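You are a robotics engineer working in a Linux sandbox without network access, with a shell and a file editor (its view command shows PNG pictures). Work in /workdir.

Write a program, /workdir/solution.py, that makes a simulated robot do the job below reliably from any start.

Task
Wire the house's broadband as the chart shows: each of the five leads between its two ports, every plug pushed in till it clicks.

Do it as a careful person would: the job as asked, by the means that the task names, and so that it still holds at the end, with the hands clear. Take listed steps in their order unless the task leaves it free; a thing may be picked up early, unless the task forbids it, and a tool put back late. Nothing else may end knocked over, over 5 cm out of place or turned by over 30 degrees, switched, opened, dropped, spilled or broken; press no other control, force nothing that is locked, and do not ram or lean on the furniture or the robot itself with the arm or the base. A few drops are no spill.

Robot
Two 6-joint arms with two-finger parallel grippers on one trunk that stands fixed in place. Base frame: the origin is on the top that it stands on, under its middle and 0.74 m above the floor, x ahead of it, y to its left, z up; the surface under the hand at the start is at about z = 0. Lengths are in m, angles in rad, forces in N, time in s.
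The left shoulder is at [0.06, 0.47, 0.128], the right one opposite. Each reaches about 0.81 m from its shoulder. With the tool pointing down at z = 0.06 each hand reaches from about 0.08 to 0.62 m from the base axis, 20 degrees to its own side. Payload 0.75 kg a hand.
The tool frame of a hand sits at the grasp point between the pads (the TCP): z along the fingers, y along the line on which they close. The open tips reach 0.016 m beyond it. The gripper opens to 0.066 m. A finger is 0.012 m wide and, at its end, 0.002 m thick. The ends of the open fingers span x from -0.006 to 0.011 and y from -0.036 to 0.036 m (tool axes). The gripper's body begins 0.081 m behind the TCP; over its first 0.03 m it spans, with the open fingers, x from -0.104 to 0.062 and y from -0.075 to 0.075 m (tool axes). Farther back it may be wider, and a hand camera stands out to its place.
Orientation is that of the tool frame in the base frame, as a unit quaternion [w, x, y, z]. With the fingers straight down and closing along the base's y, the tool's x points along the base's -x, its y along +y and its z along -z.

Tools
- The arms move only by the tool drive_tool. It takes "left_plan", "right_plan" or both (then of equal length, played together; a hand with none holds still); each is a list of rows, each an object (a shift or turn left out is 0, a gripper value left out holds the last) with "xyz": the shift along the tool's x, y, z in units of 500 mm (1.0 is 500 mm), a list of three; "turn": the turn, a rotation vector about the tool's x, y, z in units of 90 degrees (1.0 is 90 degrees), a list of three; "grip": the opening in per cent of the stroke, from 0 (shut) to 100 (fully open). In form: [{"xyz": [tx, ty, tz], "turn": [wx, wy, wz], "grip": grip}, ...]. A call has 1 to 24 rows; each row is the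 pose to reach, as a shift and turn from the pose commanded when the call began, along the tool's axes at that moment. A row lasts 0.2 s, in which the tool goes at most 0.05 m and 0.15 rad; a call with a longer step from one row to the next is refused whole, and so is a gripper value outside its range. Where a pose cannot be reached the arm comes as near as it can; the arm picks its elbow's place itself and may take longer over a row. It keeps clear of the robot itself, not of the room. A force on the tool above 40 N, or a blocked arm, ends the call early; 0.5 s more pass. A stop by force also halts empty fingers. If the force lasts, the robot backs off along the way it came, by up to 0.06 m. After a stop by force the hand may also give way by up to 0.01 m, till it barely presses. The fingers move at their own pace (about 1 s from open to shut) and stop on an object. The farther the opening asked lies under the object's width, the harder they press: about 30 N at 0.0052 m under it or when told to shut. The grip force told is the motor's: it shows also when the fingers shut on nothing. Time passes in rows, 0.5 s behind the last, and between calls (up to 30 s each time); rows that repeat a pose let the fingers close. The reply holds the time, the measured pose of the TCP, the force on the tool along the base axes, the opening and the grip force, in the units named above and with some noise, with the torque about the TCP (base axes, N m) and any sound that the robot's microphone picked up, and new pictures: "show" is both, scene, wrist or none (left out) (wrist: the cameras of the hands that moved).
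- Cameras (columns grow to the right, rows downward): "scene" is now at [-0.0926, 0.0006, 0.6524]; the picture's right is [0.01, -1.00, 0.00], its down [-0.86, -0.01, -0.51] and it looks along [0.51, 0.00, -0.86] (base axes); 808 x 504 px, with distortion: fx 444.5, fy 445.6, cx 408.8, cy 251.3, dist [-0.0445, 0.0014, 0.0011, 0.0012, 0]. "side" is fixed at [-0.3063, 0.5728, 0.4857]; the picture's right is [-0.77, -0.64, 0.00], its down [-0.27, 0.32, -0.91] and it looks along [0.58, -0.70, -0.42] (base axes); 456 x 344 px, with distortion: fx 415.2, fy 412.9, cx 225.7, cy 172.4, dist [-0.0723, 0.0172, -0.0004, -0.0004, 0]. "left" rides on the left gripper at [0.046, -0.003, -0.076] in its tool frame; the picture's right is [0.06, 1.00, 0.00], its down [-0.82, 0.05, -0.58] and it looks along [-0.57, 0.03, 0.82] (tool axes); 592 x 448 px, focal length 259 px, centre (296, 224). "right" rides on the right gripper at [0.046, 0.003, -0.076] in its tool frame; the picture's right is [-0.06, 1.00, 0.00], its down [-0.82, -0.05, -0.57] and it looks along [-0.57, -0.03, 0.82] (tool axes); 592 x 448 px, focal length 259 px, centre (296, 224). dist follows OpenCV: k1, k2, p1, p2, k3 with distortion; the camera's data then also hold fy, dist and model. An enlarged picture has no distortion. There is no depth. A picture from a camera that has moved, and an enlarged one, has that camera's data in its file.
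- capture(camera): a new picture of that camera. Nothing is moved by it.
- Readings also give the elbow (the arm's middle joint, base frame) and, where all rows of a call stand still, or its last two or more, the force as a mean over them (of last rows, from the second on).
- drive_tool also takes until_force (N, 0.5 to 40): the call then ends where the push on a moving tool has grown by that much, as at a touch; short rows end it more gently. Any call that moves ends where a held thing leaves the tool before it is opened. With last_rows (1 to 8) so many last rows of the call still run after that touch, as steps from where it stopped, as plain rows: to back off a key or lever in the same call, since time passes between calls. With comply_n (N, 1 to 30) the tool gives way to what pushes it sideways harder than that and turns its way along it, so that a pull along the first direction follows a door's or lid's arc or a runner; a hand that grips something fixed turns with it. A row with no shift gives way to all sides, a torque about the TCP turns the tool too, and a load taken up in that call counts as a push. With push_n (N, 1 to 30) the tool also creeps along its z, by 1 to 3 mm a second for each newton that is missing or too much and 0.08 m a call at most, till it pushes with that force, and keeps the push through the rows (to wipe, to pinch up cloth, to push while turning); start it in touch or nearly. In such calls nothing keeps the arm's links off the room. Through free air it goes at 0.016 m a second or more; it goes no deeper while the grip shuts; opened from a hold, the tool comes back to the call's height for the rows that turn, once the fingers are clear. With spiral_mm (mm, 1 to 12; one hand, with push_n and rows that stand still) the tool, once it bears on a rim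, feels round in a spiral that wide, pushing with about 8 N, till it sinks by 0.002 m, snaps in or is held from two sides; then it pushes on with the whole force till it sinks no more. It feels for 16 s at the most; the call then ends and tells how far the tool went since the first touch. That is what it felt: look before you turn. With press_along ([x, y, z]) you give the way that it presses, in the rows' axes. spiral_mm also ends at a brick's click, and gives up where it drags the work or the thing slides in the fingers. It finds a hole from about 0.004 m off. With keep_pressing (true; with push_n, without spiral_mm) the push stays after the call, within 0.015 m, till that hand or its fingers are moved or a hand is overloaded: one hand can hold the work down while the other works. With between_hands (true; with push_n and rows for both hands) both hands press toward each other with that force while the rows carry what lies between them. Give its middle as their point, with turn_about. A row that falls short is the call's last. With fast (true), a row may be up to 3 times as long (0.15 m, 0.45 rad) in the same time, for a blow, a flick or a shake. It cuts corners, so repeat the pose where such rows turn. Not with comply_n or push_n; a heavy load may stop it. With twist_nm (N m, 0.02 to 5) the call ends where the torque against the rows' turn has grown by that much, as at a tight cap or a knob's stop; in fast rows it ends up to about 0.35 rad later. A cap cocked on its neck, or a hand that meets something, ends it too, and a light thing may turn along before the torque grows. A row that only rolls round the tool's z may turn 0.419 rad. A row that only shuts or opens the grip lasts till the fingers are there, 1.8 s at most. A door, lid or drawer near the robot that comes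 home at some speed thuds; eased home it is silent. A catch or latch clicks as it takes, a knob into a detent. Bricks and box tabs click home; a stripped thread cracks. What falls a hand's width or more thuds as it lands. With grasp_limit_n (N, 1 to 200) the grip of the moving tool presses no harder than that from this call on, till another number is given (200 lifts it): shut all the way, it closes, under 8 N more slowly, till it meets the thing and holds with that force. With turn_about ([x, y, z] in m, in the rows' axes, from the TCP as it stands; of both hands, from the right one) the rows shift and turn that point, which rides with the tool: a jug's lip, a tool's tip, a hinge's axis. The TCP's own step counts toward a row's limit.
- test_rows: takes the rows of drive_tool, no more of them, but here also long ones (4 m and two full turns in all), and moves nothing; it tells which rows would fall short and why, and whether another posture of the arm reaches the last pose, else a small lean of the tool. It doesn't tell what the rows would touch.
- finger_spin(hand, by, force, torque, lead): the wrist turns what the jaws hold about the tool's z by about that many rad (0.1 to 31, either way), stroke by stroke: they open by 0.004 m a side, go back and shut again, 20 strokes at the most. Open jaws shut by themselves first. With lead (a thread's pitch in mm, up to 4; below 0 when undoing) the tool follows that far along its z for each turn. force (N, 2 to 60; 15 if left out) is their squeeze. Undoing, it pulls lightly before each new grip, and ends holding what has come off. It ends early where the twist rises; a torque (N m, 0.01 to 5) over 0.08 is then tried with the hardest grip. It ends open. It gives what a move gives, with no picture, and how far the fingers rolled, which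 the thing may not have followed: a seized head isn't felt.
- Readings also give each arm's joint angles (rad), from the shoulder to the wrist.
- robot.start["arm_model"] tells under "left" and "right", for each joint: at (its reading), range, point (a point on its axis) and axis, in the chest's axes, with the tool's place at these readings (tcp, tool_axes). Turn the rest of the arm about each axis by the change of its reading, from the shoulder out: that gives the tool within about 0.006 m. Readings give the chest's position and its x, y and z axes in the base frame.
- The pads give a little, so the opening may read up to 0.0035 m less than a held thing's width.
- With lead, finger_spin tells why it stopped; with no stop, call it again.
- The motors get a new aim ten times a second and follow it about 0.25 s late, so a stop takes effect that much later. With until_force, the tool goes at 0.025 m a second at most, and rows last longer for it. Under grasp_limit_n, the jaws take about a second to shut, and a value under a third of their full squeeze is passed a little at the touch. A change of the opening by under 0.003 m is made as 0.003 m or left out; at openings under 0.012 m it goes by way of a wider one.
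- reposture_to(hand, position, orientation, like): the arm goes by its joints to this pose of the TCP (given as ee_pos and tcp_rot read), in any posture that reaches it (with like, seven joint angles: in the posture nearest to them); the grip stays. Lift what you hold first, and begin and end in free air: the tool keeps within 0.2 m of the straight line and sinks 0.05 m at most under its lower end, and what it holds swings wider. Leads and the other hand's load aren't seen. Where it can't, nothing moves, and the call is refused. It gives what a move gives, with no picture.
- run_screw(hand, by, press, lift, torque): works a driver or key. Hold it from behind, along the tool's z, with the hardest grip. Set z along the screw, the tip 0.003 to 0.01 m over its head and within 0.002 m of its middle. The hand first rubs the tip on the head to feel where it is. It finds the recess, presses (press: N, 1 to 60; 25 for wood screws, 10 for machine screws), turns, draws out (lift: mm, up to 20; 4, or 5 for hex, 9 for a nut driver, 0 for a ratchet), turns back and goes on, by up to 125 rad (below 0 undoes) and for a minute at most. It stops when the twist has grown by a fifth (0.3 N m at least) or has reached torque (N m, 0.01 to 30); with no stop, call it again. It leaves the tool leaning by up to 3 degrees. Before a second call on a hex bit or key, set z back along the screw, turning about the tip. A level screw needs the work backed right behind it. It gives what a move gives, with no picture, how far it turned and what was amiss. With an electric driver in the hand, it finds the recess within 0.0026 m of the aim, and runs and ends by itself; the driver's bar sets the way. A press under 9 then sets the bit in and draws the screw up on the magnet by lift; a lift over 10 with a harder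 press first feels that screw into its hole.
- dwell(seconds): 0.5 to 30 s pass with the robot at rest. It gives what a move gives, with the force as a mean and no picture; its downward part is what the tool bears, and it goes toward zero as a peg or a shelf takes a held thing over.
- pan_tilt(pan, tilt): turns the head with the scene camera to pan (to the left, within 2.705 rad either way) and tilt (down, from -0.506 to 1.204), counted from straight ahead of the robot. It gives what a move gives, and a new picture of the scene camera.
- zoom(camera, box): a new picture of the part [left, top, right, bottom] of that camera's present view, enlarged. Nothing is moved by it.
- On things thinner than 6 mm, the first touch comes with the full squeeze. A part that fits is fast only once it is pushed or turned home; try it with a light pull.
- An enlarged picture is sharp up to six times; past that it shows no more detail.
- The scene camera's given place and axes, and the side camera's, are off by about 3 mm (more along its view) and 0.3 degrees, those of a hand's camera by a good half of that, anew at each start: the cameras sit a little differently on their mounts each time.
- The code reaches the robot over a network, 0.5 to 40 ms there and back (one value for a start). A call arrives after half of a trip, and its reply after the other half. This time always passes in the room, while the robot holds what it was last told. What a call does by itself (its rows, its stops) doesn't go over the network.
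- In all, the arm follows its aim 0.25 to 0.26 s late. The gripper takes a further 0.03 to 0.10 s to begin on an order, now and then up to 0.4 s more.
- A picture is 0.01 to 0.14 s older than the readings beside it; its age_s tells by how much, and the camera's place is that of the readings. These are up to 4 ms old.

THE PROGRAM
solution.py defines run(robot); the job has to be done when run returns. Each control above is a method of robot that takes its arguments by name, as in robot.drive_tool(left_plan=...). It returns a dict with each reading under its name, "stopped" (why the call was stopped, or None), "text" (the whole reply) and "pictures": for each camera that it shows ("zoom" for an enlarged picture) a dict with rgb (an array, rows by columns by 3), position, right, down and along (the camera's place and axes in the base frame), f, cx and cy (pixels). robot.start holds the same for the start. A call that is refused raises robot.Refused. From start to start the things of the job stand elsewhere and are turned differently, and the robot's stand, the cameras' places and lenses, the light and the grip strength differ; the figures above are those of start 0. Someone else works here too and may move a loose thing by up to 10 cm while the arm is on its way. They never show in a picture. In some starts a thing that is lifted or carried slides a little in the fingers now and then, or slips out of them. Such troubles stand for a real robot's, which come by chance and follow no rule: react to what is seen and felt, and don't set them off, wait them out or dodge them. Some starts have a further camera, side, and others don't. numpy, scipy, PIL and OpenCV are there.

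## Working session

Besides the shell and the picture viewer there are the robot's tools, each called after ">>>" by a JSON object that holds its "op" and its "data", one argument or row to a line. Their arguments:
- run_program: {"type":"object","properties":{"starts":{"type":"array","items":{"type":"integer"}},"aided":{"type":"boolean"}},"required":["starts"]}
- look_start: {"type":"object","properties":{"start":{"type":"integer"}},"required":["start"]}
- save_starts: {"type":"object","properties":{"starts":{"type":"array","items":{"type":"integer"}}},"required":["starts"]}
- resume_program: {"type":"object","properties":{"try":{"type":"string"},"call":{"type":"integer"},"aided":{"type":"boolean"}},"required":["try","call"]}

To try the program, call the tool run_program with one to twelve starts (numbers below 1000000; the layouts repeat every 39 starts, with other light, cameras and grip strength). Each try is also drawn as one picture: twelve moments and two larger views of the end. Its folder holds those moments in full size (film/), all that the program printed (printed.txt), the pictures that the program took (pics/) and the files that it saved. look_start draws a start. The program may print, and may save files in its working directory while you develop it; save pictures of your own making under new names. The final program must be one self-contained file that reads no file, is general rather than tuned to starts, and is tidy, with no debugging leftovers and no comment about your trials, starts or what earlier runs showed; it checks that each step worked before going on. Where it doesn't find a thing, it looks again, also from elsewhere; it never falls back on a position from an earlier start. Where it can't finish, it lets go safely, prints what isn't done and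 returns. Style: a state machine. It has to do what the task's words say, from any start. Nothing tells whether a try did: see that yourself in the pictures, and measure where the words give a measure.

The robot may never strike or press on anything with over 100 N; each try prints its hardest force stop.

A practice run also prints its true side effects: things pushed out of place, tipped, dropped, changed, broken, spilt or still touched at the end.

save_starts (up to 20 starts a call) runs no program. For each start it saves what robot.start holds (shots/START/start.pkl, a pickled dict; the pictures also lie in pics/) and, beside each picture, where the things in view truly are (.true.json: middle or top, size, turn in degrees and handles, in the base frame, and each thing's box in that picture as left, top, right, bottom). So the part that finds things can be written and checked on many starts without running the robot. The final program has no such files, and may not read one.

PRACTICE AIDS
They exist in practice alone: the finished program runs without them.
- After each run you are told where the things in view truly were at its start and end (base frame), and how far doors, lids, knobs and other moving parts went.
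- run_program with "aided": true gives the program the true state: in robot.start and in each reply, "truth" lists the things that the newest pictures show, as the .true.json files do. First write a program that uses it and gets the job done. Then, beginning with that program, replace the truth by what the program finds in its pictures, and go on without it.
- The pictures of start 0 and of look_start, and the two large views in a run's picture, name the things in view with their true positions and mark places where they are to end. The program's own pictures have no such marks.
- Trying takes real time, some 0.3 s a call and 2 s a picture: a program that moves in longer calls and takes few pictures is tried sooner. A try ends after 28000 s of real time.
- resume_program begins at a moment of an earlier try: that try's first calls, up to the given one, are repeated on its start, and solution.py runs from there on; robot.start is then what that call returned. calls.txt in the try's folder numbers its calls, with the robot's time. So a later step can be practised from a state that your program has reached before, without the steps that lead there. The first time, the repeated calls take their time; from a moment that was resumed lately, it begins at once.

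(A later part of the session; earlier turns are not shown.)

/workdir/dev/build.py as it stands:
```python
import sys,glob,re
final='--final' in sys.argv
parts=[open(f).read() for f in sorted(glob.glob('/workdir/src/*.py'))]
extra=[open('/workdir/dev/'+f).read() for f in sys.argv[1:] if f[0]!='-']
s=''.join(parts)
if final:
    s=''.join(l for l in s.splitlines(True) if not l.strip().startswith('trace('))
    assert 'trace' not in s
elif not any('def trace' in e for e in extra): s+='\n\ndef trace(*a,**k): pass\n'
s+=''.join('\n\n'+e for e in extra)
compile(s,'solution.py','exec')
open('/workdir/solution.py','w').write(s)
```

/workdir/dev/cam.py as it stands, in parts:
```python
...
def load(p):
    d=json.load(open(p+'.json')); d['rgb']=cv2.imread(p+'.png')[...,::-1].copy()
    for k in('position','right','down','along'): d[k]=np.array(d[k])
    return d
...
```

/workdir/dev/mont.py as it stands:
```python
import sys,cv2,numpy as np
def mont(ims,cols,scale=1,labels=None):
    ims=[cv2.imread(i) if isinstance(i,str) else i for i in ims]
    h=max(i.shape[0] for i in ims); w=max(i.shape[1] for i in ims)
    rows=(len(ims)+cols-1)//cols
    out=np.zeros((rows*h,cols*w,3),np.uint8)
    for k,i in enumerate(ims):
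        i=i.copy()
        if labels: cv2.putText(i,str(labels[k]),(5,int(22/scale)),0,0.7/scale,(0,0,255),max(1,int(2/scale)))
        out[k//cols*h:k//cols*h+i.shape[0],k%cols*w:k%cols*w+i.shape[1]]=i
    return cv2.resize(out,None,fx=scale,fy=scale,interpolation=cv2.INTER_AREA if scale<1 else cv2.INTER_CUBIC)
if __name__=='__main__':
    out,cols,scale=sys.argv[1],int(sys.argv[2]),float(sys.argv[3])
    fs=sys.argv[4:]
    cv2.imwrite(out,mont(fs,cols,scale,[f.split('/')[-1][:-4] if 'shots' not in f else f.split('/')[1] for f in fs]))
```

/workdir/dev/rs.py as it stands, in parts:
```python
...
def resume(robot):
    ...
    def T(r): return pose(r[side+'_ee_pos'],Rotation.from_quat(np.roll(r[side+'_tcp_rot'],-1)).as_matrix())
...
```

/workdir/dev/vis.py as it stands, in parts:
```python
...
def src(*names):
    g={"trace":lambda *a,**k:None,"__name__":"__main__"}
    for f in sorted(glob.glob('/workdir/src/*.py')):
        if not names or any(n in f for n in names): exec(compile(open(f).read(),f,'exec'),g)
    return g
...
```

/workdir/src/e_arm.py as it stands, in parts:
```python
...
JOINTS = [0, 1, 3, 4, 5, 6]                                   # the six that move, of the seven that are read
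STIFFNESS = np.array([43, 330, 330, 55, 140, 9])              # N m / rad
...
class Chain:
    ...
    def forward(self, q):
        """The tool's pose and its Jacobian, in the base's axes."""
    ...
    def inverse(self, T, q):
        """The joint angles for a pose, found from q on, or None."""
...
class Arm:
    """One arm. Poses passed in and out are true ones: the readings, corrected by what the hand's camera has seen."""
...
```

```bash
cd /workdir; for r in 017_start0 017_start6 017_start3; do echo == $r; grep -E " (held|IN|step) " runs/$r/log.txt | python3 -c "
import sys,re
o=[];last=None
for l in sys.stdin:
    w=l.split()
    if w[1]=='held':
        v=re.findall(r'\[(.*?)\]',l)[1].split();p=round(float(v[4]))
        if p!=last: o.append('%d:%d'%(float(w[0]),p))
        last=p
    elif w[1]=='IN': o.append('IN')
    else: o.append('|'+''.join(w[2:]))
print(' '.join(o))"; done; awk '$1+0>=133 && $1+0<=170' runs/017_start0/log.txt | grep -v "held\|state\|press" | sed 's/  */ /g' | cut -c1-170
```

```text
== 017_start0
|yellowROOM1 42:-1 IN 57:-2 IN |LAN4 73:-3 IN 86:-5 IN |LAN3 106:-8 124:-7 127:-8 IN 136:-12 173:-14 209:-15 212:-16 227:-20 IN |ROOM3 245:-25 IN 278:-26 281:-25 284:-26 IN |ROOM1 296:-28 IN 328:-30 334:-31 347:-33 IN |greenLAN2 421:2 IN 437:-6 445:-7 IN |WAN 459:-15 IN 478:-22 482:-23 IN |LINE 495:-28 IN 510:-35 IN |LAN1 526:-40 567:-39 570:-40 634:-41
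== 017_start6
|yellowROOM1 38:-1 IN 74:-3 IN |LAN4 90:-9 115:-11 134:-12 IN 145:-20 IN |LAN3 188:-30 |greenLAN2 217:-3 220:-2 IN 251:-4 270:-5 290:-12 IN |WAN 310:-14 330:-15 IN 337:-16 IN |LINE 373:-18 386:-19 404:-20 422:-21 436:-22 439:-23 IN 450:-24 IN |LAN1 466:-25 IN 483:-28 491:-29 502:-28 IN
== 017_start3
|yellowROOM1 40:-1 IN 60:-2 IN |ROOM3 77:-3 IN 115:-4 IN |ROOM1 126:-8 148:-10 152:-11 165:-12 IN 180:-13 187:-14 199:-13 205:-14 IN |greenLAN2 258:-1 IN 289:-2 IN |WAN IN 319:-3 IN |LINE IN IN |LAN1 386:-8 440:-12 IN 456:-13 459:-15 IN
 133.6 enter 2 [4.6 -0.2 -1.0 -0.1 0.2 -0.5] [-8.4 -6.9 6.2] 
 133.6 IN LAN 3 2 [4.6 -0.2 -1.0 -0.1 0.2 -0.5] 
 136.5 sight 48 1 [-0.2 0.1 -0.2 -0.0 -0.0 -0.0] [-28.0 -3.1 -18.8 -1.9 -2.8 -0.0] s045
 138.8 nudge [-35.8 0.0 -69.0 83.7 46.7 -87.0] [1.7 -39.3 4.9 -9.4 -8.4 4.2] [-33.4 0.1 -65.0 84.5 47.9 -86.5] [-4.4 -8.2 -13.9 3.6 3.9 -5.0]
 138.8 at [-21.4 -0.9 -5.8 -0.5 0.4 0.3] 
 139.9 nudge [-10.1 5.3 -27.4 0.2 9.9 -7.5] [-4.4 -8.2 -13.9 3.6 3.9 -5.0] [-7.4 19.1 -22.9 0.6 6.3 -5.7] [-5.5 -6.9 -17.2 1.8 5.3 -7.5]
 139.9 at [-16.4 -0.9 -9.7 -0.8 0.6 -0.1] 
 139.9 sight 62 1 [0.2 0.0 0.1 -0.0 0.0 -0.0] [-16.5 -0.9 -9.9 -0.7 0.5 -0.0] s047
 141.2 nudge [-10.0 0.0 -23.4 1.3 9.5 -14.6] [-5.5 -6.9 -17.2 1.8 5.3 -7.5] [-9.7 1.7 -21.4 1.5 12.9 -13.7] [-4.9 -9.1 -20.3 4.2 4.9 -4.7]
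 141.2 at [-10.3 -1.1 -3.9 -0.5 0.2 0.1] 
 142.4 nudge [-6.4 2.6 -17.1 3.0 4.1 -6.8] [-4.9 -9.1 -20.3 4.2 4.9 -4.7] [-6.0 2.2 -16.7 3.4 4.7 -10.1] [-3.9 -5.3 -19.6 1.7 4.6 -0.8]
 142.4 at [-6.0 0.0 0.1 -0.0 0.1 0.2] 
 143.3 nudge [-3.4 5.5 -9.3 -0.6 2.6 -0.9] [-3.9 -5.3 -19.6 1.7 4.6 -0.8] [-7.9 7.4 -15.8 1.5 3.9 -7.3] [-0.9 -7.6 -13.6 -4.6 2.5 2.2]
 143.3 at [-1.5 -0.3 0.7 -0.0 -0.0 0.1] 
 143.3 sight 19 1 [0.0 0.3 -0.0 -0.0 -0.0 -0.0] [-1.5 0.0 0.8 0.0 -0.1 0.1] s049
 144.4 nudge [0.0 1.3 0.0 0.0 0.0 0.0] [-0.9 -7.6 -13.6 -4.6 2.5 2.2] [-0.1 2.8 0.7 0.1 -0.5 1.3] [0.8 -7.5 -11.7 -1.0 0.8 -1.1]
 144.4 enter 0 [-1.8 -0.3 -1.2 -0.1 0.0 -0.1] [-3. -4.4 0.3] 
 145.4 nudge [0.0 0.0 -2.7 -3.1 0.0 0.0] [0.8 -7.5 -11.7 -1.0 0.8 -1.1] [-0.0 4.0 -12.8 -1.0 3.9 -0.8] [0.7 -13.3 -3.3 -6.4 -4.0 3.1]
 145.4 enter 0 [-0.1 1.7 1.1 0.2 -0.2 -0.0] [-4.1 -7. -0.9] 
 146.5 nudge [-3.7 0.0 0.0 10.0 7.0 -8.2] [0.7 -13.3 -3.3 -6.4 -4.0 3.1] [-0.3 5.2 -2.3 10.8 19.5 -10.9] [-4.2 -14.7 2.2 1.1 -9.2 1.4]
 146.5 enter 0 [-3.5 -0.9 -2.7 -0.8 0.9 0.0] [-4.4 -5.8 -0.7] 
 147.5 nudge [0.0 0.0 -6.8 -5.1 0.0 5.4] [-4.2 -14.7 2.2 1.1 -9.2 1.4] [-0.0 3.2 -6.9 -5.2 -10.9 4.5] [0.1 -11.8 -5.5 -4.8 3.4 4.4]
 147.5 enter 0 [-0.6 2.1 -1.3 -0.1 0.2 0.0] [0.9 0.9 1.6] 
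 148.4 nudge [0.0 0.0 -4.4 -4.2 13.5 0.0] [0.1 -11.8 -5.5 -4.8 3.4 4.4] [0.2 -0.0 -0.3 -6.2 0.6 0.6] [-0.3 -9.3 -8.5 -1.8 4.4 1.7]
 148.4 enter 0 [0.5 1.5 -0.5 -0.3 -0.1 0.1] [-1.8 -2.8 0.4] 
 149.4 nudge [0.0 0.0 -2.6 0.0 9.9 3.5] [-0.3 -9.3 -8.5 -1.8 4.4 1.7] [-0.1 0.3 -0.3 0.1 8.6 6.3] [0.3 -10.0 -10.2 -1.1 5.0 1.0]
 149.4 enter 0 [-0.2 -0.2 -1.0 -0.6 0.1 -0.4] [-0.4 -1.5 -0.5] 
 150.3 nudge [0.0 0.0 -3.2 0.0 2.4 0.0] [0.3 -10.0 -10.2 -1.1 5.0 1.0] [0.0 0.0 0.0 0.0 0.0 0.0] [0.1 -9.4 -12.2 -0.8 6.3 1.4]
 150.3 enter 0 [-0.2 -0.2 -1.0 -0.6 0.1 -0.4] [-1.7 -1.8 0.4] 
 151.3 nudge [0.0 0.0 -3.2 0.0 2.4 0.0] [0.1 -9.4 -12.2 -0.8 6.3 1.4] [0.0 0.0 0.0 0.0 0.0 0.0] [0.1 -9.4 -13.4 -0.8 7.3 1.4]
 151.3 enter 0 [-0.2 -0.2 -1.0 -0.6 0.1 -0.4] [-1.1 -2.3 0.1] 
 152.2 nudge [0.0 0.0 -3.2 0.0 2.4 0.0] [0.1 -9.4 -13.4 -0.8 7.3 1.4] [-0.1 0.6 -1.2 0.5 1.9 -0.7] [0.3 -10.6 -12.1 -1.9 4.3 2.7]
 152.2 enter 0 [-0.3 -0.4 -1.1 -0.7 0.2 -0.4] [-4.1 -6. -0.2] 
 153.2 nudge [0.0 0.0 -2.8 0.0 0.0 0.0] [0.3 -10.6 -12.1 -1.9 4.3 2.7] [0.1 3.8 -7.6 -0.3 2.6 0.8] [-0.1 -11.9 -8.4 -0.1 0.1 -0.3]
 153.2 enter 0 [0.4 0.5 -0.4 -0.6 0.1 -0.5] [-4.3 -6.7 -1.3] 
 155.4 sight 27 1 [-0.2 -0.1 -0.2 -0.0 -0.0 0.0] [-27.7 -3.7 -22.9 -2.1 1.7 -0.1] s051
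 157.1 nudge [-8.3 0.0 -14.4 -6.2 -2.7 -8.5] [2.6 -43.3 5.2 -7.5 -7.4 5.9] [-8.7 -0.5 -7.8 -3.6 -7.8 -14.1] [-1.5 -7.0 -16.9 -7.0 0.8 1.7]
 157.1 at [-21.1 -3.2 -19.5 -1.6 1.1 0.3] 
 158.2 nudge [-7.4 0.0 -24.8 -0.5 10.7 -5.4] [-1.5 -7.0 -16.9 -7.0 0.8 1.7] [-5.4 4.0 -25.5 -1.3 14.8 -6.8] [-3.6 -11.0 -14.9 -4.1 0.0 -0.4]
 158.2 at [-16.0 -2.3 -13.5 -1.5 0.8 0.1] 
 158.2 sight 61 1 [0.2 0.0 -0.0 -0.0 0.0 -0.0] [-16.1 -2.2 -13.6 -1.4 0.8 0.1] s053
 159.6 nudge [-9.2 0.0 -18.1 3.3 1.9 -9.7] [-3.6 -11.0 -14.9 -4.1 0.0 -0.4] [-9.1 0.4 -25.1 8.3 6.9 -15.2] [-2.7 -8.7 -9.6 -1.3 -1.9 3.4]
 159.6 at [-10.6 -0.2 -6.8 -0.6 0.6 0.1] 
 160.5 nudge [-5.6 0.0 -7.9 -3.5 -0.8 -3.0] [-2.7 -8.7 -9.6 -1.3 -1.9 3.4] [-6.8 1.1 -8.2 -1.7 -0.5 -3.8] [-1.8 -8.2 -10.7 -5.9 -1.6 2.2]
 160.5 at [-6.1 -0.8 -4.3 -0.4 0.3 0.0] 
 161.4 nudge [-3.1 0.0 -10.1 0.1 3.2 -3.9] [-1.8 -8.2 -10.7 -5.9 -1.6 2.2] [-3.4 0.1 -7.1 1.6 4.6 -5.5] [-2.7 -8.2 -13.3 -0.2 0.1 2.4]
 161.4 at [-4.6 -0.7 -2.3 -0.2 0.3 0.0] 
 161.4 sight 40 1 [0.1 -0.2 0.1 0.0 0.0 0.0] [-4.7 -0.8 -2.3 -0.2 0.3 0.0] s055
 162.5 nudge [0.0 0.0 -5.7 -4.8 0.0 0.0] [-2.7 -8.2 -13.3 -0.2 0.1 2.4] [-0.7 0.6 -7.9 -0.1 2.3 -0.5] [0.4 -7.3 -10.8 -10.1 -0.4 4.5]
 162.5 enter 0 [-3.6 0.7 0.3 0.1 0.0 0.1] [-3.4 -6.1 -0.3] 
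 163.5 nudge [-4.4 0.0 0.0 0.0 -4.2 -4.4] [0.4 -7.3 -10.8 -10.1 -0.4 4.5] [-2.8 0.6 0.5 -0.2 -1.2 -1.4] [-3.3 -9.2 -5.9 -2.5 -6.9 -1.2]
 163.5 enter 0 [-1.8 -0.6 -0.3 0.0 0.0 -0.0] [-1. -2.8 1.5] 
 164.4 nudge [-3.9 0.0 0.0 0.0 -9.9 -4.9] [-3.3 -9.2 -5.9 -2.5 -6.9 -1.2] [-4.2 2.4 -0.5 -0.8 -3.8 0.4] [-2.9 -11.1 -2.3 -3.5 -13.6 -2.5]
 164.4 enter 0 [0.2 -1.3 -0.9 0.0 0.0 -0.2] [-2.8 -2.9 0.8] 
 165.4 nudge [6.2 0.0 0.0 -10.5 0.0 6.9] [-2.9 -11.1 -2.3 -3.5 -13.6 -2.5] [3.9 -0.4 2.0 -7.0 -0.6 6.6] [5.5 -7.0 -6.8 -9.5 1.5 2.7]
 165.4 enter 0 [-0.2 -1.3 -1.2 -0.1 -0.3 -0.3] [1.7 1.1 0.9] 
 166.3 nudge [1.6 0.0 -3.2 0.0 0.0 0.0] [5.5 -7.0 -6.8 -9.5 1.5 2.7] [2.2 0.1 -0.3 -1.6 1.3 0.1] [3.0 -7.3 -13.6 -3.0 -4.3 2.0]
 166.3 enter 0 [-1.2 -0.9 -1.1 -0.2 -0.3 -0.2] [-2. -1.4 -0.3] 
 167.3 nudge [0.0 0.0 -3.2 0.0 0.0 -3.5] [3.0 -7.3 -13.6 -3.0 -4.3 2.0] [-0.1 -0.2 0.4 0.1 -0.5 -4.0] [0.4 -6.8 -16.2 -3.3 -0.7 1.1]
 167.3 enter 0 [-1.2 -0.8 -1.1 -0.2 -0.3 0.0] [-1.2 -2.9 -0.6] 
 168.2 nudge [0.0 0.0 -3.2 0.0 0.0 0.0] [0.4 -6.8 -16.2 -3.3 -0.7 1.1] [0.2 0.6 -4.6 -0.2 0.5 -2.1] [-0.0 -8.1 -13.7 -3.0 -2.6 4.6]
 168.2 enter 0 [-0.7 0.3 -0.0 -0.2 -0.4 0.2] [-4.1 -5.4 0.5] 
 169.2 nudge [-6.3 0.0 0.0 4.5 -7.8 -4.4] [-0.0 -8.1 -13.7 -3.0 -2.6 4.6] [-7.2 -0.0 -2.3 7.0 -1.0 -7.8] [-1.6 -8.0 -9.5 -1.4 -9.9 3.9]
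 169.2 enter 0 [1.9 -1.0 0.1 0.1 -0.2 0.1] [-4.3 -5.9 0.6] 
```

```bash
cd /workdir/dev; ls ../runs/*/rec.pkl; cat > an6.py <<'E'
from vis import *
globals().update(src())
np.set_printoptions(precision=1,suppress=True,linewidth=200)
d=pickle.load(open('../shots/0/start.pkl','rb'))
class R: start=d
A={s:Arm(R,s) for s in('left','right')}
REC=pickle.load(open(sys.argv[1],'rb'))
for r in REC:
    if r['side']!='left': continue
    c=A[r['side']].chain;q=c.inverse(r['read'],r['q']);a=c.inverse(r['aim'],q);J=c.forward(q)[1]
    tl=-J.T@np.r_[r['F'],r['M']]/STIFFNESS
    if r['w']=='still': q0,a0=r['q'],a
    if r['w'] in('x1','x2slow','z1'): print('%-6s'%r['w'],'aim',(a-a0)*1000,'q',(r['q']-q0)*1000,'lead',(a-q)*1000,'true',tl*1000)
E
python3 an6.py $(ls ../runs/*/rec.pkl | tail -1) | sed 's/  */ /g'
```

```text
../runs/010_start0/rec.pkl
../runs/011_start0/rec.pkl
../runs/014_start0/rec.pkl
x1 aim [-2.1 1.4 -2.2 0.6 -0.4 -2.5] q [0. 0. 0. 0. 0. 0.] lead [ 1.6 16.4 -14.3 -5.3 -1.3 -0.9] true [30.1 -0.1 -4.3 0.9 -8. -6.4]
x1 aim [-4.2 2.9 -4.4 1.1 -0.7 -4.9] q [ 0. 7. -7. 0. -1. 0.] lead [ -1.1 10.9 -10.3 -4.5 -0.9 -2.5] true [ 2.3 -2.4 -6.4 -8.5 -8.1 0.2]
x1 aim [-6.3 4.3 -6.6 1.7 -1.1 -7.4] q [ 0. 7. -7. 0. -1. 0.] lead [ -3.4 11.8 -11.7 -3.9 -2.1 -7. ] true [10.9 -0.7 -4.9 -3.6 -7.7 -0.7]
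x1 aim [-8.3 5.7 -8.8 2.2 -1.4 -9.9] q [ -6. 7. -11. 0. -1. -7.] lead [ -0.8 13.4 -11.5 -2.7 -1.4 -2.7] true [ 6.5 0.8 -3.6 -2.7 -7. -2.3]
x1 aim [-10.4 7.2 -11.1 2.8 -1.8 -12.3] q [ -6. 13. -12. 0. -3. -7.] lead [ -1.4 10.6 -11.3 -1.7 0.5 -4.9] true [19.1 -1.9 -5.5 -3.1 -8. -3.2]
x1 aim [-12.5 8.6 -13.3 3.4 -2.1 -14.8] q [ -7. 13. -14. 0. -3. -9.] lead [ -2.1 11.7 -12.3 -1.8 0.5 -3.5] true [ 7.4 -1.4 -4.9 -3.9 -7.1 5.2]
x1 aim [-14.5 10.1 -15.6 4. -2.4 -17.3] q [ -9. 14. -16. 0. -5. -9.] lead [ -2.1 10.6 -12.8 -3.5 1.5 -3.2] true [11.2 -1.9 -6.5 -5.9 -9.2 0.4]
x1 aim [-16.6 11.6 -17.9 4.5 -2.8 -19.7] q [-13. 16. -16. 0. -8. -11.] lead [ -3. 10. -15.3 0.2 3.5 -9.3] true [14.7 -0.7 -5.1 -2.9 -8.2 1.2]
x1 aim [-18.6 13.1 -20.2 5.1 -3.1 -22.2] q [-13. 18. -19. 0. -8. -12.] lead [ -3.8 9.7 -12.5 -1.3 3.5 -6.7] true [ 4.1 -0.7 -4.7 -4.6 -6.7 -0. ]
x1 aim [-20.7 14.5 -22.4 5.7 -3.4 -24.7] q [-16. 20. -21. 0. -8. -16.] lead [ -2.2 9.9 -13.2 -0.8 2.8 -5.4] true [-0.5 -0.4 -4.4 -4.6 -6.5 2.5]
x1 aim [-22.7 16. -24.8 6.3 -3.7 -27.1] q [-16. 20. -23. 0. -8. -18.] lead [ -4. 11.1 -14.4 1.6 2.8 -6.4] true [ 8.1 -1.9 -5.7 -4. -7.5 5.9]
x1 aim [-24.8 17.5 -27.1 6.9 -4. -29.6] q [-20. 21. -26. 0. -8. -21.] lead [ -2.9 10.7 -13.7 1.4 3.1 -5.1] true [14.2 -1. -5.1 -2.3 -7.8 0. ]
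x1 aim [-26.8 19. -29.4 7.5 -4.2 -32.1] q [-20. 21. -26. 0. -8. -23.] lead [ -4.4 11.6 -14.8 1.7 2.5 -6.7] true [ 4.1 -1. -4.9 -4.6 -6.6 -0.4]
x1 aim [-28.8 20.5 -31.7 8.1 -4.5 -34.5] q [-23. 25. -30. 2. -8. -26.] lead [ -4.1 10.3 -13.1 1.6 1.9 -8.2] true [ 8.7 -1.9 -6. -4.8 -8. 1.9]
x2slow aim [-32.9 23.6 -36.5 9.4 -5. -39.5] q [-28. 28. -35. 2. -8. -32.] lead [ -1.1 9.8 -14.6 0.2 2.6 -5.1] true [ 7.1 -1.4 -5.1 -3.8 -7.4 -1.1]
x2slow aim [-36.9 26.6 -41.2 10.6 -5.5 -44.4] q [-30. 34. -45. 6. -10. -37.] lead [-4.1 8.1 -9.1 0.4 2.2 -7.1] true [ 8.2 -0.5 -4.9 -2.9 -7.4 3.6]
x2slow aim [-40.9 29.7 -46. 11.9 -6. -49.3] q [-37. 34. -45. 7. -10. -42.] lead [ -1.8 10.2 -11.7 -1.5 1.4 -3.7] true [ 0.5 -1.9 -4.9 -5.2 -6.3 1.7]
x2slow aim [-44.9 32.8 -50.9 13.2 -6.4 -54.3] q [-41. 41. -56. 9. -10. -51.] lead [-1.5 7.6 -6.5 -3.1 1.2 -2. ] true [ 2.4 -1.6 -5.2 -5. -6.7 2.2]
x2slow aim [-48.8 35.9 -55.8 14.5 -6.8 -59.2] q [-46. 41. -56. 11. -10. -54.] lead [ -1.3 9.7 -11.6 -1.4 2. -3.6] true [ 2.9 -0.7 -5.3 -5. -8.1 1.1]
x2slow aim [-52.8 39.1 -60.8 15.8 -7.2 -64.2] q [-49. 42. -59. 11. -10. -59.] lead [ 0.2 11.6 -15. -1.2 3.9 -3.1] true [ 7.7 -0.9 -5.3 -3.3 -8.2 2.9]
x2slow aim [-56.7 42.3 -65.8 17.1 -7.5 -69.1] q [-51. 42. -59. 11. -10. -59.] lead [ -3.6 14.3 -19.3 0.1 3.4 -7.8] true [15.2 -0.7 -4.8 -1. -7.8 3.3]
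x2slow aim [-60.6 45.5 -70.8 18.4 -7.8 -74.1] q [-53. 49. -65. 13. -14. -63.] lead [ -4.8 12.5 -19.4 1. 4.5 -10.1] true [ 7.2 -1.7 -6.2 -5.6 -8.6 -0. ]
z1 aim [-65.5 33.9 -56.2 18.2 -12.7 -76.9] q [-61. 49. -65. 14. -17. -72.] lead [-0.4 0. -3.8 -3.4 3.9 -0.5] true [-8. -1.2 -1.2 -2.6 -0.6 0.3]
z1 aim [-65.5 32.6 -57.8 19.3 -10.3 -78.7] q [-61. 49. -65. 16. -17. -75.] lead [-1. -0.9 -6.3 -2.2 7.1 -1.2] true [ 7.8 -2.7 -3. -1. -1.9 4.4]
z1 aim [-65.5 31.3 -59.4 20.3 -7.8 -80.6] q [-61. 49. -65. 16. -17. -75.] lead [-1. -2.2 -7.9 -1.1 9.5 -3.1] true [ 3.7 -0.4 -1.2 -0. -1. 4.3]
z1 aim [-65.5 30.1 -61.1 21.4 -5.3 -82.4] q [-61. 49. -65. 16. -15. -77.] lead [-0.6 -4.1 -7.7 -2.1 6.8 -1.8] true [-4.3 -1.8 -2.1 -3.4 -0.8 -0.1]
z1 aim [-65.5 28.8 -62.7 22.4 -2.8 -84.2] q [-61. 49. -66. 20. -10. -82.] lead [-0.3 -4.7 -8. -3.6 5.7 1.5] true [-5.4 -3. -4.6 -5.3 -3.4 6.8]
z1 aim [-65.5 27.6 -64.4 23.5 -0.3 -86.1] q [-61. 49. -68. 20. -8. -82.] lead [-0.4 -6.8 -8.2 -1.9 5.3 -2.1] true [-1. -2. -2.2 -1.5 -1.1 9.9]
z1 aim [-65.5 26.3 -66. 24.5 2.2 -87.9] q [-61. 49. -68. 20. -7. -82.] lead [ -0.7 -7.6 -10.9 -0.6 8.2 -4.6] true [ 2.3 -1.6 0.6 1.3 2.8 2. ]
z1 aim [-65.5 25.1 -67.7 25.6 4.7 -89.7] q [-61. 49. -68. 21. -3. -86.] lead [ -1.3 -8.7 -13.2 -0.4 7. -3.7] true [-3.5 -3.4 -2.1 -2.5 0.4 4.4]
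```

```bash
cd /workdir; cat > dev/t6.py <<'E'
def run(robot):
    side,M,J,show=resume(robot)
    def seq(w,steps,n=4):
        out=[];ps=[]
        for d in steps:
            row=dict(xyz=(M.T@np.array(d,float)/500).tolist())
            r=robot.drive_tool(**{side+'_plan':[row]*n});out.append(r[side+'_wrist_force']);ps.append(r[side+'_ee_pos'])
        print(w);print(np.array(out).T);print(np.ptp(ps,axis=0)*1000)
        return r
    seq('still',[(0,0,0)]*8)
    seq('x-',[(-.4,0,0)]*16)
    seq('x+',[(.4,0,0)]*16)
    r=seq('osc',[(-2,0,0),(2,0,0)]*6)
    print(r['text'])
E
python3 dev/build.py rs.py t6.py
```

```text
(no output)
```

>>> {"op": "resume_program", "data": {
  "try": "017_start0",
  "call": 390
}}

```text
start 0: the program ran to its end; ended at 455 s after 52 calls; force stops 0; side effects: nb yellow lead b is still touched; picture: runs/023_start0/film.png
truly, at the start (base frame, m): grey lead middle [0.264, 0.288, 0.003]; grey plug middle [0.388, 0.25, 0.006], turned -123.0 degrees; grey plug middle [0.349, 0.19, 0.006], turned -123.0 degrees; blue lead middle [0.191, -0.079, 0.004]; blue plug middle [0.323, -0.053, 0.006], turned -94.0 degrees; blue plug middle [0.306, -0.123, 0.006], turned -90.0 degrees; green lead middle [0.232, 0.116, 0.003]; green plug middle [0.359, 0.091, 0.006], turned -117.0 degrees; green plug middle [0.326, 0.027, 0.006], turned -117.0 degrees; yellow lead middle [0.129, -0.194, 0.003]; yellow plug middle [0.258, -0.195, 0.006], turned -106.0 degrees; yellow plug middle [0.238, -0.264, 0.006], turned -107.0 degrees; red lead middle [0.246, -0.072, 0.003]; red plug middle [0.37, -0.037, 0.006], turned -91.0 degrees; red plug middle [0.37, -0.109, 0.006], turned -91.0 degrees; wiring chart middle [0.642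, -0.084, 0.173], turned -90.0 degrees
truly, at the end (base frame, m): grey lead middle [0.264, 0.288, 0.003]; grey plug middle [0.388, 0.25, 0.006], turned -123.0 degrees; grey plug middle [0.349, 0.19, 0.006], turned -123.0 degrees; blue lead middle [0.191, -0.077, 0.004]; blue plug middle [0.323, -0.053, 0.006], turned -94.0 degrees; blue plug middle [0.307, -0.121, 0.006], turned -94.0 degrees; green lead middle [0.232, 0.116, 0.003]; green plug middle [0.359, 0.091, 0.006], turned -117.0 degrees; green plug middle [0.326, 0.027, 0.006], turned -117.0 degrees; yellow lead middle [0.285, -0.16, 0.017]; yellow plug middle [0.39, -0.161, 0.006], turned -106.0 degrees; yellow plug middle [0.418, -0.162, 0.054], turned -90.0 degrees; red lead middle [0.246, -0.072, 0.003]; red plug middle [0.37, -0.037, 0.006], turned -92.0 degrees; red plug middle [0.37, -0.109, 0.006], turned -91.0 degrees; wiring chart middle [0.642, -0.084, 0.173], turned -90.0 degrees
start 385.4 [0. 0. 0.] [0. 0. 0.] F [-24.4, -6.2, 1.2] lead [-121.   -0.  -17.  -38.  -27.   -5.]  
still
[[-24.4 -24.9 -25.6 -25.5 -24.1 -25.2 -24.9 -25. ]
 [ -4.7  -4.4  -5.   -3.4  -4.5  -4.5  -3.8  -4. ]
 [  3.3   2.4   3.    2.7   2.7   1.1   3.4   2.6]]
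[0. 0. 0.]
x-
[[-22.8 -19.8 -19.1 -15.7 -16.  -14.5 -14.9 -12.2 -12.7 -11.6 -10.4 -12.6 -11.6  -8.8  -8.2  -7.8]
 [ -1.5  -1.   -0.3   3.5   3.7   6.    5.6   7.8   8.4   7.9   5.8   6.5   7.    9.2   9.4   8.3]
 [  3.8   4.3   3.7   6.    4.9  10.    9.4   7.5   8.7   7.6   8.3   7.7   7.8   6.8   7.2   6.3]]
[0.1 0.  0.2]
x+
[[ -8.  -10.9 -11.8 -13.8 -13.8 -14.8 -16.3 -16.1 -17.6 -18.5 -19.3 -20.  -19.9 -19.9 -19.6 -21.5]
 [  9.3   6.6   7.6   5.1   4.5   4.3   2.9   2.8   1.2   2.2   1.7  -0.3   0.2   0.3   1.   -2.5]
 [  7.    6.3   5.9   4.5   4.2   5.3   3.6   4.    1.5   1.3  -0.1   0.8   0.6   1.2   0.9   0.3]]
[0.  0.  0.1]
osc
[[-16.8 -19.5 -15.5 -21.3 -16.8 -22.  -18.4 -21.2 -19.  -21.3 -18.5 -20.4]
 [  2.4   1.    3.5  -1.9   2.3  -1.3   3.4  -0.8   1.1  -0.2  -0.2   0.9]
 [  1.7   1.3   3.4   2.7   2.8   1.7   1.3   1.    0.5   0.8   0.1   0.6]]
[0.  0.1 0. ]
time_s: 455.0
left_ee_pos: [0.2458, 0.4495, 0.2139]
left_tcp_rot: [-0.009, 0.037, 0.999, 0.002]
left_wrist_force: [0.5, -0.5, -2.0]
left_mean force: [0.6, -0.64, -2.39]
left_wrist_torque: [0.04, -0.14, -0.03]
left_gripper_width: 0.066
left_grip_force: 0.1
left_joint angles: [0.113, -0.562, 0.0, 2.133, -0.002, 1.59, 0.038]
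left_elbow: [-0.049, 0.4821, 0.414]
right_ee_pos: [0.4203, -0.162, 0.0651]
right_tcp_rot: [-0.022, 0.005, 1.0, -0.001]
right_wrist_force: [-20.4, 0.9, 0.6]
right_mean force: [-19.8, 0.64, 1.06]
right_wrist_torque: [0.06, -0.43, -0.07]
right_gripper_width: 0.0129
right_grip_force: 30.3
right_joint angles: [0.696, 0.504, 0.0, 1.398, 0.03, 1.274, 0.696]
right_elbow: [0.211, -0.344, 0.362]
right joints allow a turn about the tool's z of: [2.269, -3.665]
chest position: [0.0001, 0.0, 0.128]
chest axes: [[1.0, 0.0, 0.0], [0.0, 1.0, 0.0], [0.0, 0.0, 1.0]]
head pan, tilt: [0.002, 0.901]
```

```bash
cd /workdir; awk '($1+0>=41 && $1+0<=56) || ($1+0>=220 && $1+0<=236)' runs/017_start6/log.txt | grep -v "held\|state\|press" | sed 's/  */ /g' | cut -c1-170
```

```text
 41.5 sight 63 1 [0.3 0.3 0.2 -0.0 -0.0 -0.0] [-29.5 -1.5 -5.5 -0.8 0.7 0.0] s009
 43.0 nudge [-15.9 5.9 -25.2 2.0 -5.6 -15.5] [-2.6 -7.0 -3.2 -3.6 -8.7 3.1] [-12.0 20.7 -18.4 -1.2 -7.0 -8.4] [-5.9 -6.3 -15.3 5.7 -4.2 -8.4]
 43.0 at [-21.6 -1.1 -9.1 -0.8 0.6 0.0] 
 44.1 nudge [-11.9 0.0 -20.9 6.7 2.6 -17.5] [-5.9 -6.3 -15.3 5.7 -4.2 -8.4] [-15.9 0.3 -16.1 10.7 3.0 -18.0] [-1.7 -9.2 -18.4 -1.1 3.6 -4.3]
 44.1 at [-14.5 -2.9 -4.8 -0.3 0.6 -0.3] 
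 44.1 sight 45 1 [0.1 0.2 0.1 -0.0 0.0 -0.0] [-14.5 -2.8 -5.0 -0.3 0.6 -0.3] s011
 45.4 nudge [-4.0 2.5 -18.3 -0.6 1.2 -10.9] [-1.7 -9.2 -18.4 -1.1 3.6 -4.3] [-2.7 6.9 -27.9 4.0 13.2 -15.5] [-3.7 -9.2 -8.5 -7.5 -6.8 -1.2]
 45.4 at [-9.7 0.7 0.2 -0.3 0.2 -0.1] 
 46.3 nudge [-7.6 2.5 -1.9 -0.0 -9.7 -5.2] [-3.7 -9.2 -8.5 -7.5 -6.8 -1.2] [-9.2 4.4 -9.1 4.3 -6.4 -18.4] [-0.8 -11.0 -2.3 -10.1 -12.6 9.1]
 46.3 at [-4.9 0.5 0.7 -0.2 0.1 0.3] 
 47.2 nudge [-2.3 2.6 -1.0 -2.1 -2.7 6.1] [-0.8 -11.0 -2.3 -10.1 -12.6 9.1] [-0.2 2.4 0.4 -4.0 -7.6 11.2] [-3.7 -8.8 -4.8 -5.4 -4.7 6.6]
 47.2 at [-3.8 1.3 0.3 0.3 -0.2 0.1] 
 47.2 sight 28 1 [0.3 -0.1 0.2 0.0 0.0 0.0] [-4.0 1.2 0.1 0.3 -0.3 0.1] s013
 48.3 nudge [-3.2 0.0 0.0 0.0 0.0 -4.1] [-3.7 -8.8 -4.8 -5.4 -4.7 6.6] [-1.8 0.0 2.6 -0.7 -4.7 0.8] [-4.2 -11.0 -1.9 -3.1 0.6 2.5]
 48.3 enter 0 [-3.6 1.0 -0.5 0.4 -0.3 0.1] [-0.2 0.8 1.4] 
 49.2 nudge [0.0 0.0 0.0 -7.8 2.5 0.0] [-4.2 -11.0 -1.9 -3.1 0.6 2.5] [0.4 -0.2 0.6 -9.7 2.7 5.0] [-1.2 -10.6 -1.0 -3.0 -2.2 -0.1]
 49.2 enter 0 [-2.8 -0.3 0.0 0.1 -0.7 0.0] [-0.6 -0.7 0. ] 
 50.1 nudge [-6.8 0.0 0.0 7.3 -11.7 -11.2] [-1.2 -10.6 -1.0 -3.0 -2.2 -0.1] [-9.9 -0.5 1.7 12.8 -16.6 -7.6] [0.7 -12.0 -1.1 -4.0 -0.8 1.8]
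 50.1 enter 0 [0.1 -0.9 -1.3 0.9 -0.4 -0.1] [1.4 1.7 0.8] 
 51.2 nudge [0.0 0.0 -8.5 13.0 11.5 -20.7] [0.7 -12.0 -1.1 -4.0 -0.8 1.8] [0.2 -0.2 -3.3 13.8 12.8 -12.7] [-0.7 -10.6 -8.5 1.8 -4.3 -2.7]
 51.2 enter 0 [-2.0 -1.6 -1.6 0.6 0.3 -0.1] [-3. -5.4 -0.1] 
 52.1 nudge [0.0 0.0 -5.0 0.0 0.0 -9.7] [-0.7 -10.6 -8.5 1.8 -4.3 -2.7] [-0.2 -0.1 -0.1 0.5 -0.6 -6.9] [-0.1 -10.8 -12.9 -2.5 -3.4 -1.1]
 52.1 enter 0 [-1.9 -1.2 -1.5 0.5 0.3 0.3] [-2.5 -2.1 0.3] 
 53.1 nudge [0.0 0.0 -4.5 0.0 0.0 0.0] [-0.1 -10.8 -12.9 -2.5 -3.4 -1.1] [0.2 -0.2 -1.3 3.6 -1.0 -0.3] [-0.7 -10.5 -16.4 -3.6 -2.6 3.2]
 53.1 enter 0 [-2.0 -0.4 -1.1 0.8 0.3 0.2] [-2.2 -1.7 -0.3] 
 54.2 nudge [3.2 0.0 0.0 -14.2 0.0 7.7] [-0.7 -10.5 -16.4 -3.6 -2.6 3.2] [0.1 -0.5 -0.1 -9.1 0.2 7.9] [5.4 -9.6 -13.7 -12.1 -2.0 11.7]
 54.2 enter 0 [-1.3 -0.6 -0.3 0.8 -0.1 0.2] [-2.9 -4.1 -0.1] 
 55.3 nudge [0.0 13.0 -24.1 0.0 22.3 -6.2] [5.4 -9.6 -13.7 -12.1 -2.0 11.7] [2.0 6.0 -19.0 1.0 14.0 -7.0] [-1.7 -3.2 -18.9 -0.7 2.2 -2.7]
 55.3 enter 0 [1.1 1.3 2.9 0.4 -0.3 0.1] [-4. -3.8 -0.7] 
 220.6 sight 62 1 [-1.4 0.3 -0.5 0.0 -0.1 -0.1] [-28.8 3.0 -7.0 0.6 0.9 -0.1] s062
 222.0 nudge [-9.5 10.6 -36.7 -5.5 5.8 -8.8] [0.7 -6.8 -12.4 -6.3 1.6 5.2] [-13.5 23.7 -25.1 -6.5 5.0 -12.4] [1.0 -5.7 -21.4 -1.5 4.8 -1.8]
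 222.0 at [-19.6 5.3 -11.6 1.3 0.7 0.1] 
 223.2 nudge [-4.6 0.0 -29.3 6.5 3.1 -10.3] [1.0 -5.7 -21.4 -1.5 4.8 -1.8] [-3.7 1.1 -38.0 12.9 9.0 -15.7] [-0.4 -8.3 -11.5 -3.3 0.1 4.0]
 223.2 at [-14.7 -1.7 0.0 -0.0 0.3 -0.2] 
 223.2 sight 37 1 [-0.2 -0.2 -0.1 0.0 -0.0 0.0] [-14.6 -1.9 0.2 -0.2 0.3 -0.2] s064
 224.2 nudge [-8.0 6.8 -9.5 -4.2 1.1 -4.1] [-0.4 -8.3 -11.5 -3.3 0.1 4.0] [-7.3 5.4 -3.5 -2.5 -0.3 -6.0] [-0.1 -3.4 -19.0 -5.2 4.8 1.6]
 224.2 at [-10.8 0.8 -1.9 0.2 0.2 -0.1] 
 225.3 nudge [-5.9 8.3 -19.6 0.6 4.4 -6.7] [-0.1 -3.4 -19.0 -5.2 4.8 1.6] [-6.8 13.7 -26.0 6.5 9.8 -7.4] [0.6 -9.3 -9.8 -5.3 -3.7 4.9]
 225.3 at [-6.2 -0.3 -1.0 0.1 0.4 0.1] 
 226.2 nudge [-3.4 0.2 -1.4 -4.2 -5.3 -1.9] [0.6 -9.3 -9.8 -5.3 -3.7 4.9] [-2.0 2.0 -5.0 0.0 -2.0 -6.0] [-0.6 -11.4 -6.9 -9.0 -9.2 5.0]
 226.2 at [-4.3 -0.8 -0.8 0.0 0.2 -0.0] 
 226.2 sight 28 1 [0.0 0.2 0.0 -0.0 0.0 -0.0] [-4.3 -0.6 -0.8 -0.0 0.2 -0.1] s066
 227.3 nudge [0.0 0.0 0.0 -8.1 0.0 4.4] [-0.6 -11.4 -6.9 -9.0 -9.2 5.0] [0.1 -0.2 6.1 -4.7 -11.2 2.6] [1.2 -10.0 -12.7 -7.7 8.4 4.6]
 227.3 enter 0 [-3.9 -1.1 -2.0 -0.2 -0.2 -0.2] [ 2.8 -2.5 1.2] 
 228.2 nudge [0.0 0.0 -5.5 -5.6 9.2 0.0] [1.2 -10.0 -12.7 -7.7 8.4 4.6] [0.0 0.6 -0.8 -4.8 3.7 -0.6] [1.7 -12.5 -11.0 -7.8 1.8 5.3]
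 228.2 enter 0 [-3.4 -0.2 -1.9 0.1 -0.3 -0.3] [-2.6 4.6 -0.2] 
 229.2 nudge [0.0 0.0 -6.3 0.0 7.6 0.0] [1.7 -12.5 -11.0 -7.8 1.8 5.3] [0.0 -0.1 -0.0 -0.5 2.0 -0.0] [1.8 -11.2 -16.9 -3.4 4.7 4.2]
 229.2 enter 0 [-3.4 0.2 -1.8 0.2 -0.3 -0.2] [-1. 2.8 -0.8] 
 230.1 nudge [0.0 0.0 -3.4 -5.2 0.0 6.9] [1.8 -11.2 -16.9 -3.4 4.7 4.2] [-0.2 0.3 -1.6 -3.5 -3.9 3.3] [2.1 -12.1 -16.4 -10.3 2.9 10.0]
 230.1 enter 0 [-2.3 -0.7 -0.7 -0.0 -0.5 -0.2] [-1.2 3.2 -0.2] 
 231.2 nudge [-5.5 0.0 0.0 0.0 -8.0 0.0] [2.1 -12.1 -16.4 -10.3 2.9 10.0] [-1.5 -0.5 -3.8 -0.1 -8.1 -0.2] [-3.7 -10.4 -9.8 -4.7 -6.1 5.4]
 231.2 enter 0 [-0.3 -2.4 1.3 -0.6 -0.9 -0.3] [-3.4 4.2 1. ] 
 232.3 nudge [0.0 0.0 0.0 4.8 13.3 0.0] [-3.7 -10.4 -9.8 -4.7 -6.1 5.4] [0.7 1.0 -1.4 0.4 15.7 8.7] [0.3 -12.3 -9.0 4.5 0.9 -5.5]
 232.3 enter 0 [-1.9 0.5 0.4 -0.1 -0.6 0.5] [-3.4 4.3 0.3] 
 233.5 nudge [-7.1 0.0 0.0 9.5 -12.3 -19.1] [0.3 -12.3 -9.0 4.5 0.9 -5.5] [-4.5 -0.0 -0.3 11.6 -16.9 -15.5] [-2.2 -11.3 -8.4 -2.8 -2.9 0.6]
 233.5 enter 0 [-0.3 -2.1 0.2 -0.8 -0.4 -0.3] [-0.3 -0.5 0.7] 
 234.7 nudge [0.0 0.0 0.0 -2.8 9.5 0.0] [-2.2 -11.3 -8.4 -2.8 -2.9 0.6] [1.1 0.0 0.5 -10.4 13.9 7.6] [-0.4 -11.4 -9.3 0.6 -1.5 -3.2]
 234.7 enter 0 [-0.7 1.0 0.3 0.0 -0.6 0.2] [-3. 4. -0.8] 
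 235.6 nudge [0.0 0.0 0.0 4.3 -2.9 -4.8] [-0.4 -11.4 -9.3 0.6 -1.5 -3.2] [-0.1 -0.1 -0.3 6.1 -9.4 -0.3] [1.9 -11.2 -8.8 0.7 -0.3 -1.6]
 235.6 enter 0 [-0.7 -1.5 0.4 -0.7 -0.5 0.0] [-3.4 5.7 -0.6] 
```

```bash
cd /workdir; cat > dev/t6.py <<'E'
def run(robot):
    side,M,J,show=resume(robot)
    def seq(w,steps,n=6):
        out=[];qs=[]
        for d in steps:
            row=dict(turn=(M.T@np.array(d,float)/1000/(np.pi/2)).tolist())
            r=robot.drive_tool(**{side+'_plan':[row]*n});out.append(r[side+'_mean force']);qs.append(np.array(r[side+'_joint angles'])[JOINTS])
        print(w);print(np.array(out).T);print(np.ptp(qs,axis=0)*1000)
    seq('y',[(0,0,0)]+[(0,1.5,0)]*8+[(0,-1.5,0)]*16+[(0,1.5,0)]*8)
    seq('x',[(0,0,0)]+[(1.5,0,0)]*8+[(-1.5,0,0)]*16+[(1.5,0,0)]*8)
E
python3 dev/build.py rs.py t6.py
```

```text
(no output)
```

>>> {"op": "resume_program", "data": {
  "try": "017_start0",
  "call": 390
}}

```text
start 0: the program ran to its end; ended at 500 s after 66 calls; force stops 0; side effects: nb yellow lead b is still touched; picture: runs/024_start0/film.png
truly, at the start (base frame, m): grey lead middle [0.264, 0.288, 0.003]; grey plug middle [0.388, 0.25, 0.006], turned -123.0 degrees; grey plug middle [0.349, 0.19, 0.006], turned -123.0 degrees; blue lead middle [0.191, -0.079, 0.004]; blue plug middle [0.323, -0.053, 0.006], turned -94.0 degrees; blue plug middle [0.306, -0.123, 0.006], turned -90.0 degrees; green lead middle [0.232, 0.116, 0.003]; green plug middle [0.359, 0.091, 0.006], turned -117.0 degrees; green plug middle [0.326, 0.027, 0.006], turned -117.0 degrees; yellow lead middle [0.129, -0.194, 0.003]; yellow plug middle [0.258, -0.195, 0.006], turned -106.0 degrees; yellow plug middle [0.238, -0.264, 0.006], turned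 -107.0 degrees; red lead middle [0.246, -0.072, 0.003]; red plug middle [0.37, -0.037, 0.006], turned -91.0 degrees; red plug middle [0.37, -0.109, 0.006], turned -91.0 degrees; wiring chart middle [0.642, -0.084, 0.173], turned -90.0 degrees
truly, at the end (base frame, m): grey lead middle [0.264, 0.288, 0.003]; grey plug middle [0.388, 0.25, 0.006], turned -123.0 degrees; grey plug middle [0.349, 0.19, 0.006], turned -123.0 degrees; blue lead middle [0.191, -0.077, 0.004]; blue plug middle [0.323, -0.053, 0.006], turned -94.0 degrees; blue plug middle [0.307, -0.121, 0.006], turned -94.0 degrees; green lead middle [0.232, 0.116, 0.003]; green plug middle [0.359, 0.091, 0.006], turned -117.0 degrees; green plug middle [0.326, 0.027, 0.006], turned -117.0 degrees; yellow lead middle [0.285, -0.16, 0.017]; yellow plug middle [0.39, -0.161, 0.006], turned -106.0 degrees; yellow plug middle [0.418, -0.162, 0.055], turned -90.0 degrees; red lead middle [0.246, -0.072, 0.003]; red plug middle [0.37, -0.037, 0.006], turned -92.0 degrees; red plug middle [0.37, -0.109, 0.006], turned -91.0 degrees; wiring chart middle [0.642, -0.084, 0.173], turned -90.0 degrees
start 385.4 [0. 0. 0.] [0. 0. 0.] F [-24.4, -6.2, 1.2] lead [-121.   -0.  -17.  -38.  -27.   -5.]  
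y
[[-24.6 -23.1 -21.4 -22.2 -23.3 -23.4 -22.3 -23.  -20.1 -20.6 -20.6 -22.2 -19.  -18.9 -19.  -18.2 -16.2 -15.7 -17.  -19.6 -20.4 -18.6 -18.3 -18.8 -20.9 -21.5 -21.5 -21.5 -21.1 -20.9 -22.2 -22.9
  -21.5]
 [ -5.2  -2.2  -0.9  -2.4  -4.   -2.7  -1.4  -3.1  -0.6   0.1  -0.1  -1.7   0.8   0.5   2.7   4.2   5.6   4.7   3.    1.2   0.7   3.3   3.6   2.8   0.   -0.8  -0.9  -0.5  -0.5  -0.1  -1.9  -1.4
   -0.4]
 [  2.3   2.7   3.4   1.2   1.6   1.4   1.9   1.1   1.8   1.6   1.4   1.4   2.1   2.7  10.8  10.8   9.5   9.1   8.7   8.    7.6   8.4   7.8   8.    7.2   7.1   7.2   7.1   6.8   7.    2.3   1.5
    1.5]]
[ 0.  7. 12.  0. 17.  2.]
x
[[-21.7 -21.7 -21.9 -22.4 -17.9 -18.2 -17.9 -18.  -17.8 -17.9 -17.9 -17.9 -18.2 -17.9 -22.5 -22.9 -22.5 -22.5 -21.8 -21.7 -22.9 -21.4 -21.5 -20.9 -21.4 -21.2 -21.4 -21.2 -21.8 -21.6 -21.5 -21.4
  -18.1]
 [ -0.5  -0.8  -0.3  -1.4   1.4   1.2   2.2   2.    2.3   2.2   2.1   2.2   1.7   1.8  -1.5  -1.4  -1.7  -1.8  -0.5  -0.9  -2.2   0.1  -0.1  -0.1   0.1  -0.2  -0.   -0.7  -0.3  -0.4  -0.4  -0.4
    2.7]
 [  1.9   1.7   1.9   1.5   4.    4.5   4.7   4.8   5.1   5.5   5.7   5.7   5.6   5.2   2.    1.4   1.6   1.6   1.7   1.6   1.2   1.7   1.2   2.1   2.2   2.4   2.8   2.2   1.9   2.    2.    2.1
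    3.6]]
[0. 3. 7. 0. 9. 0.]
```

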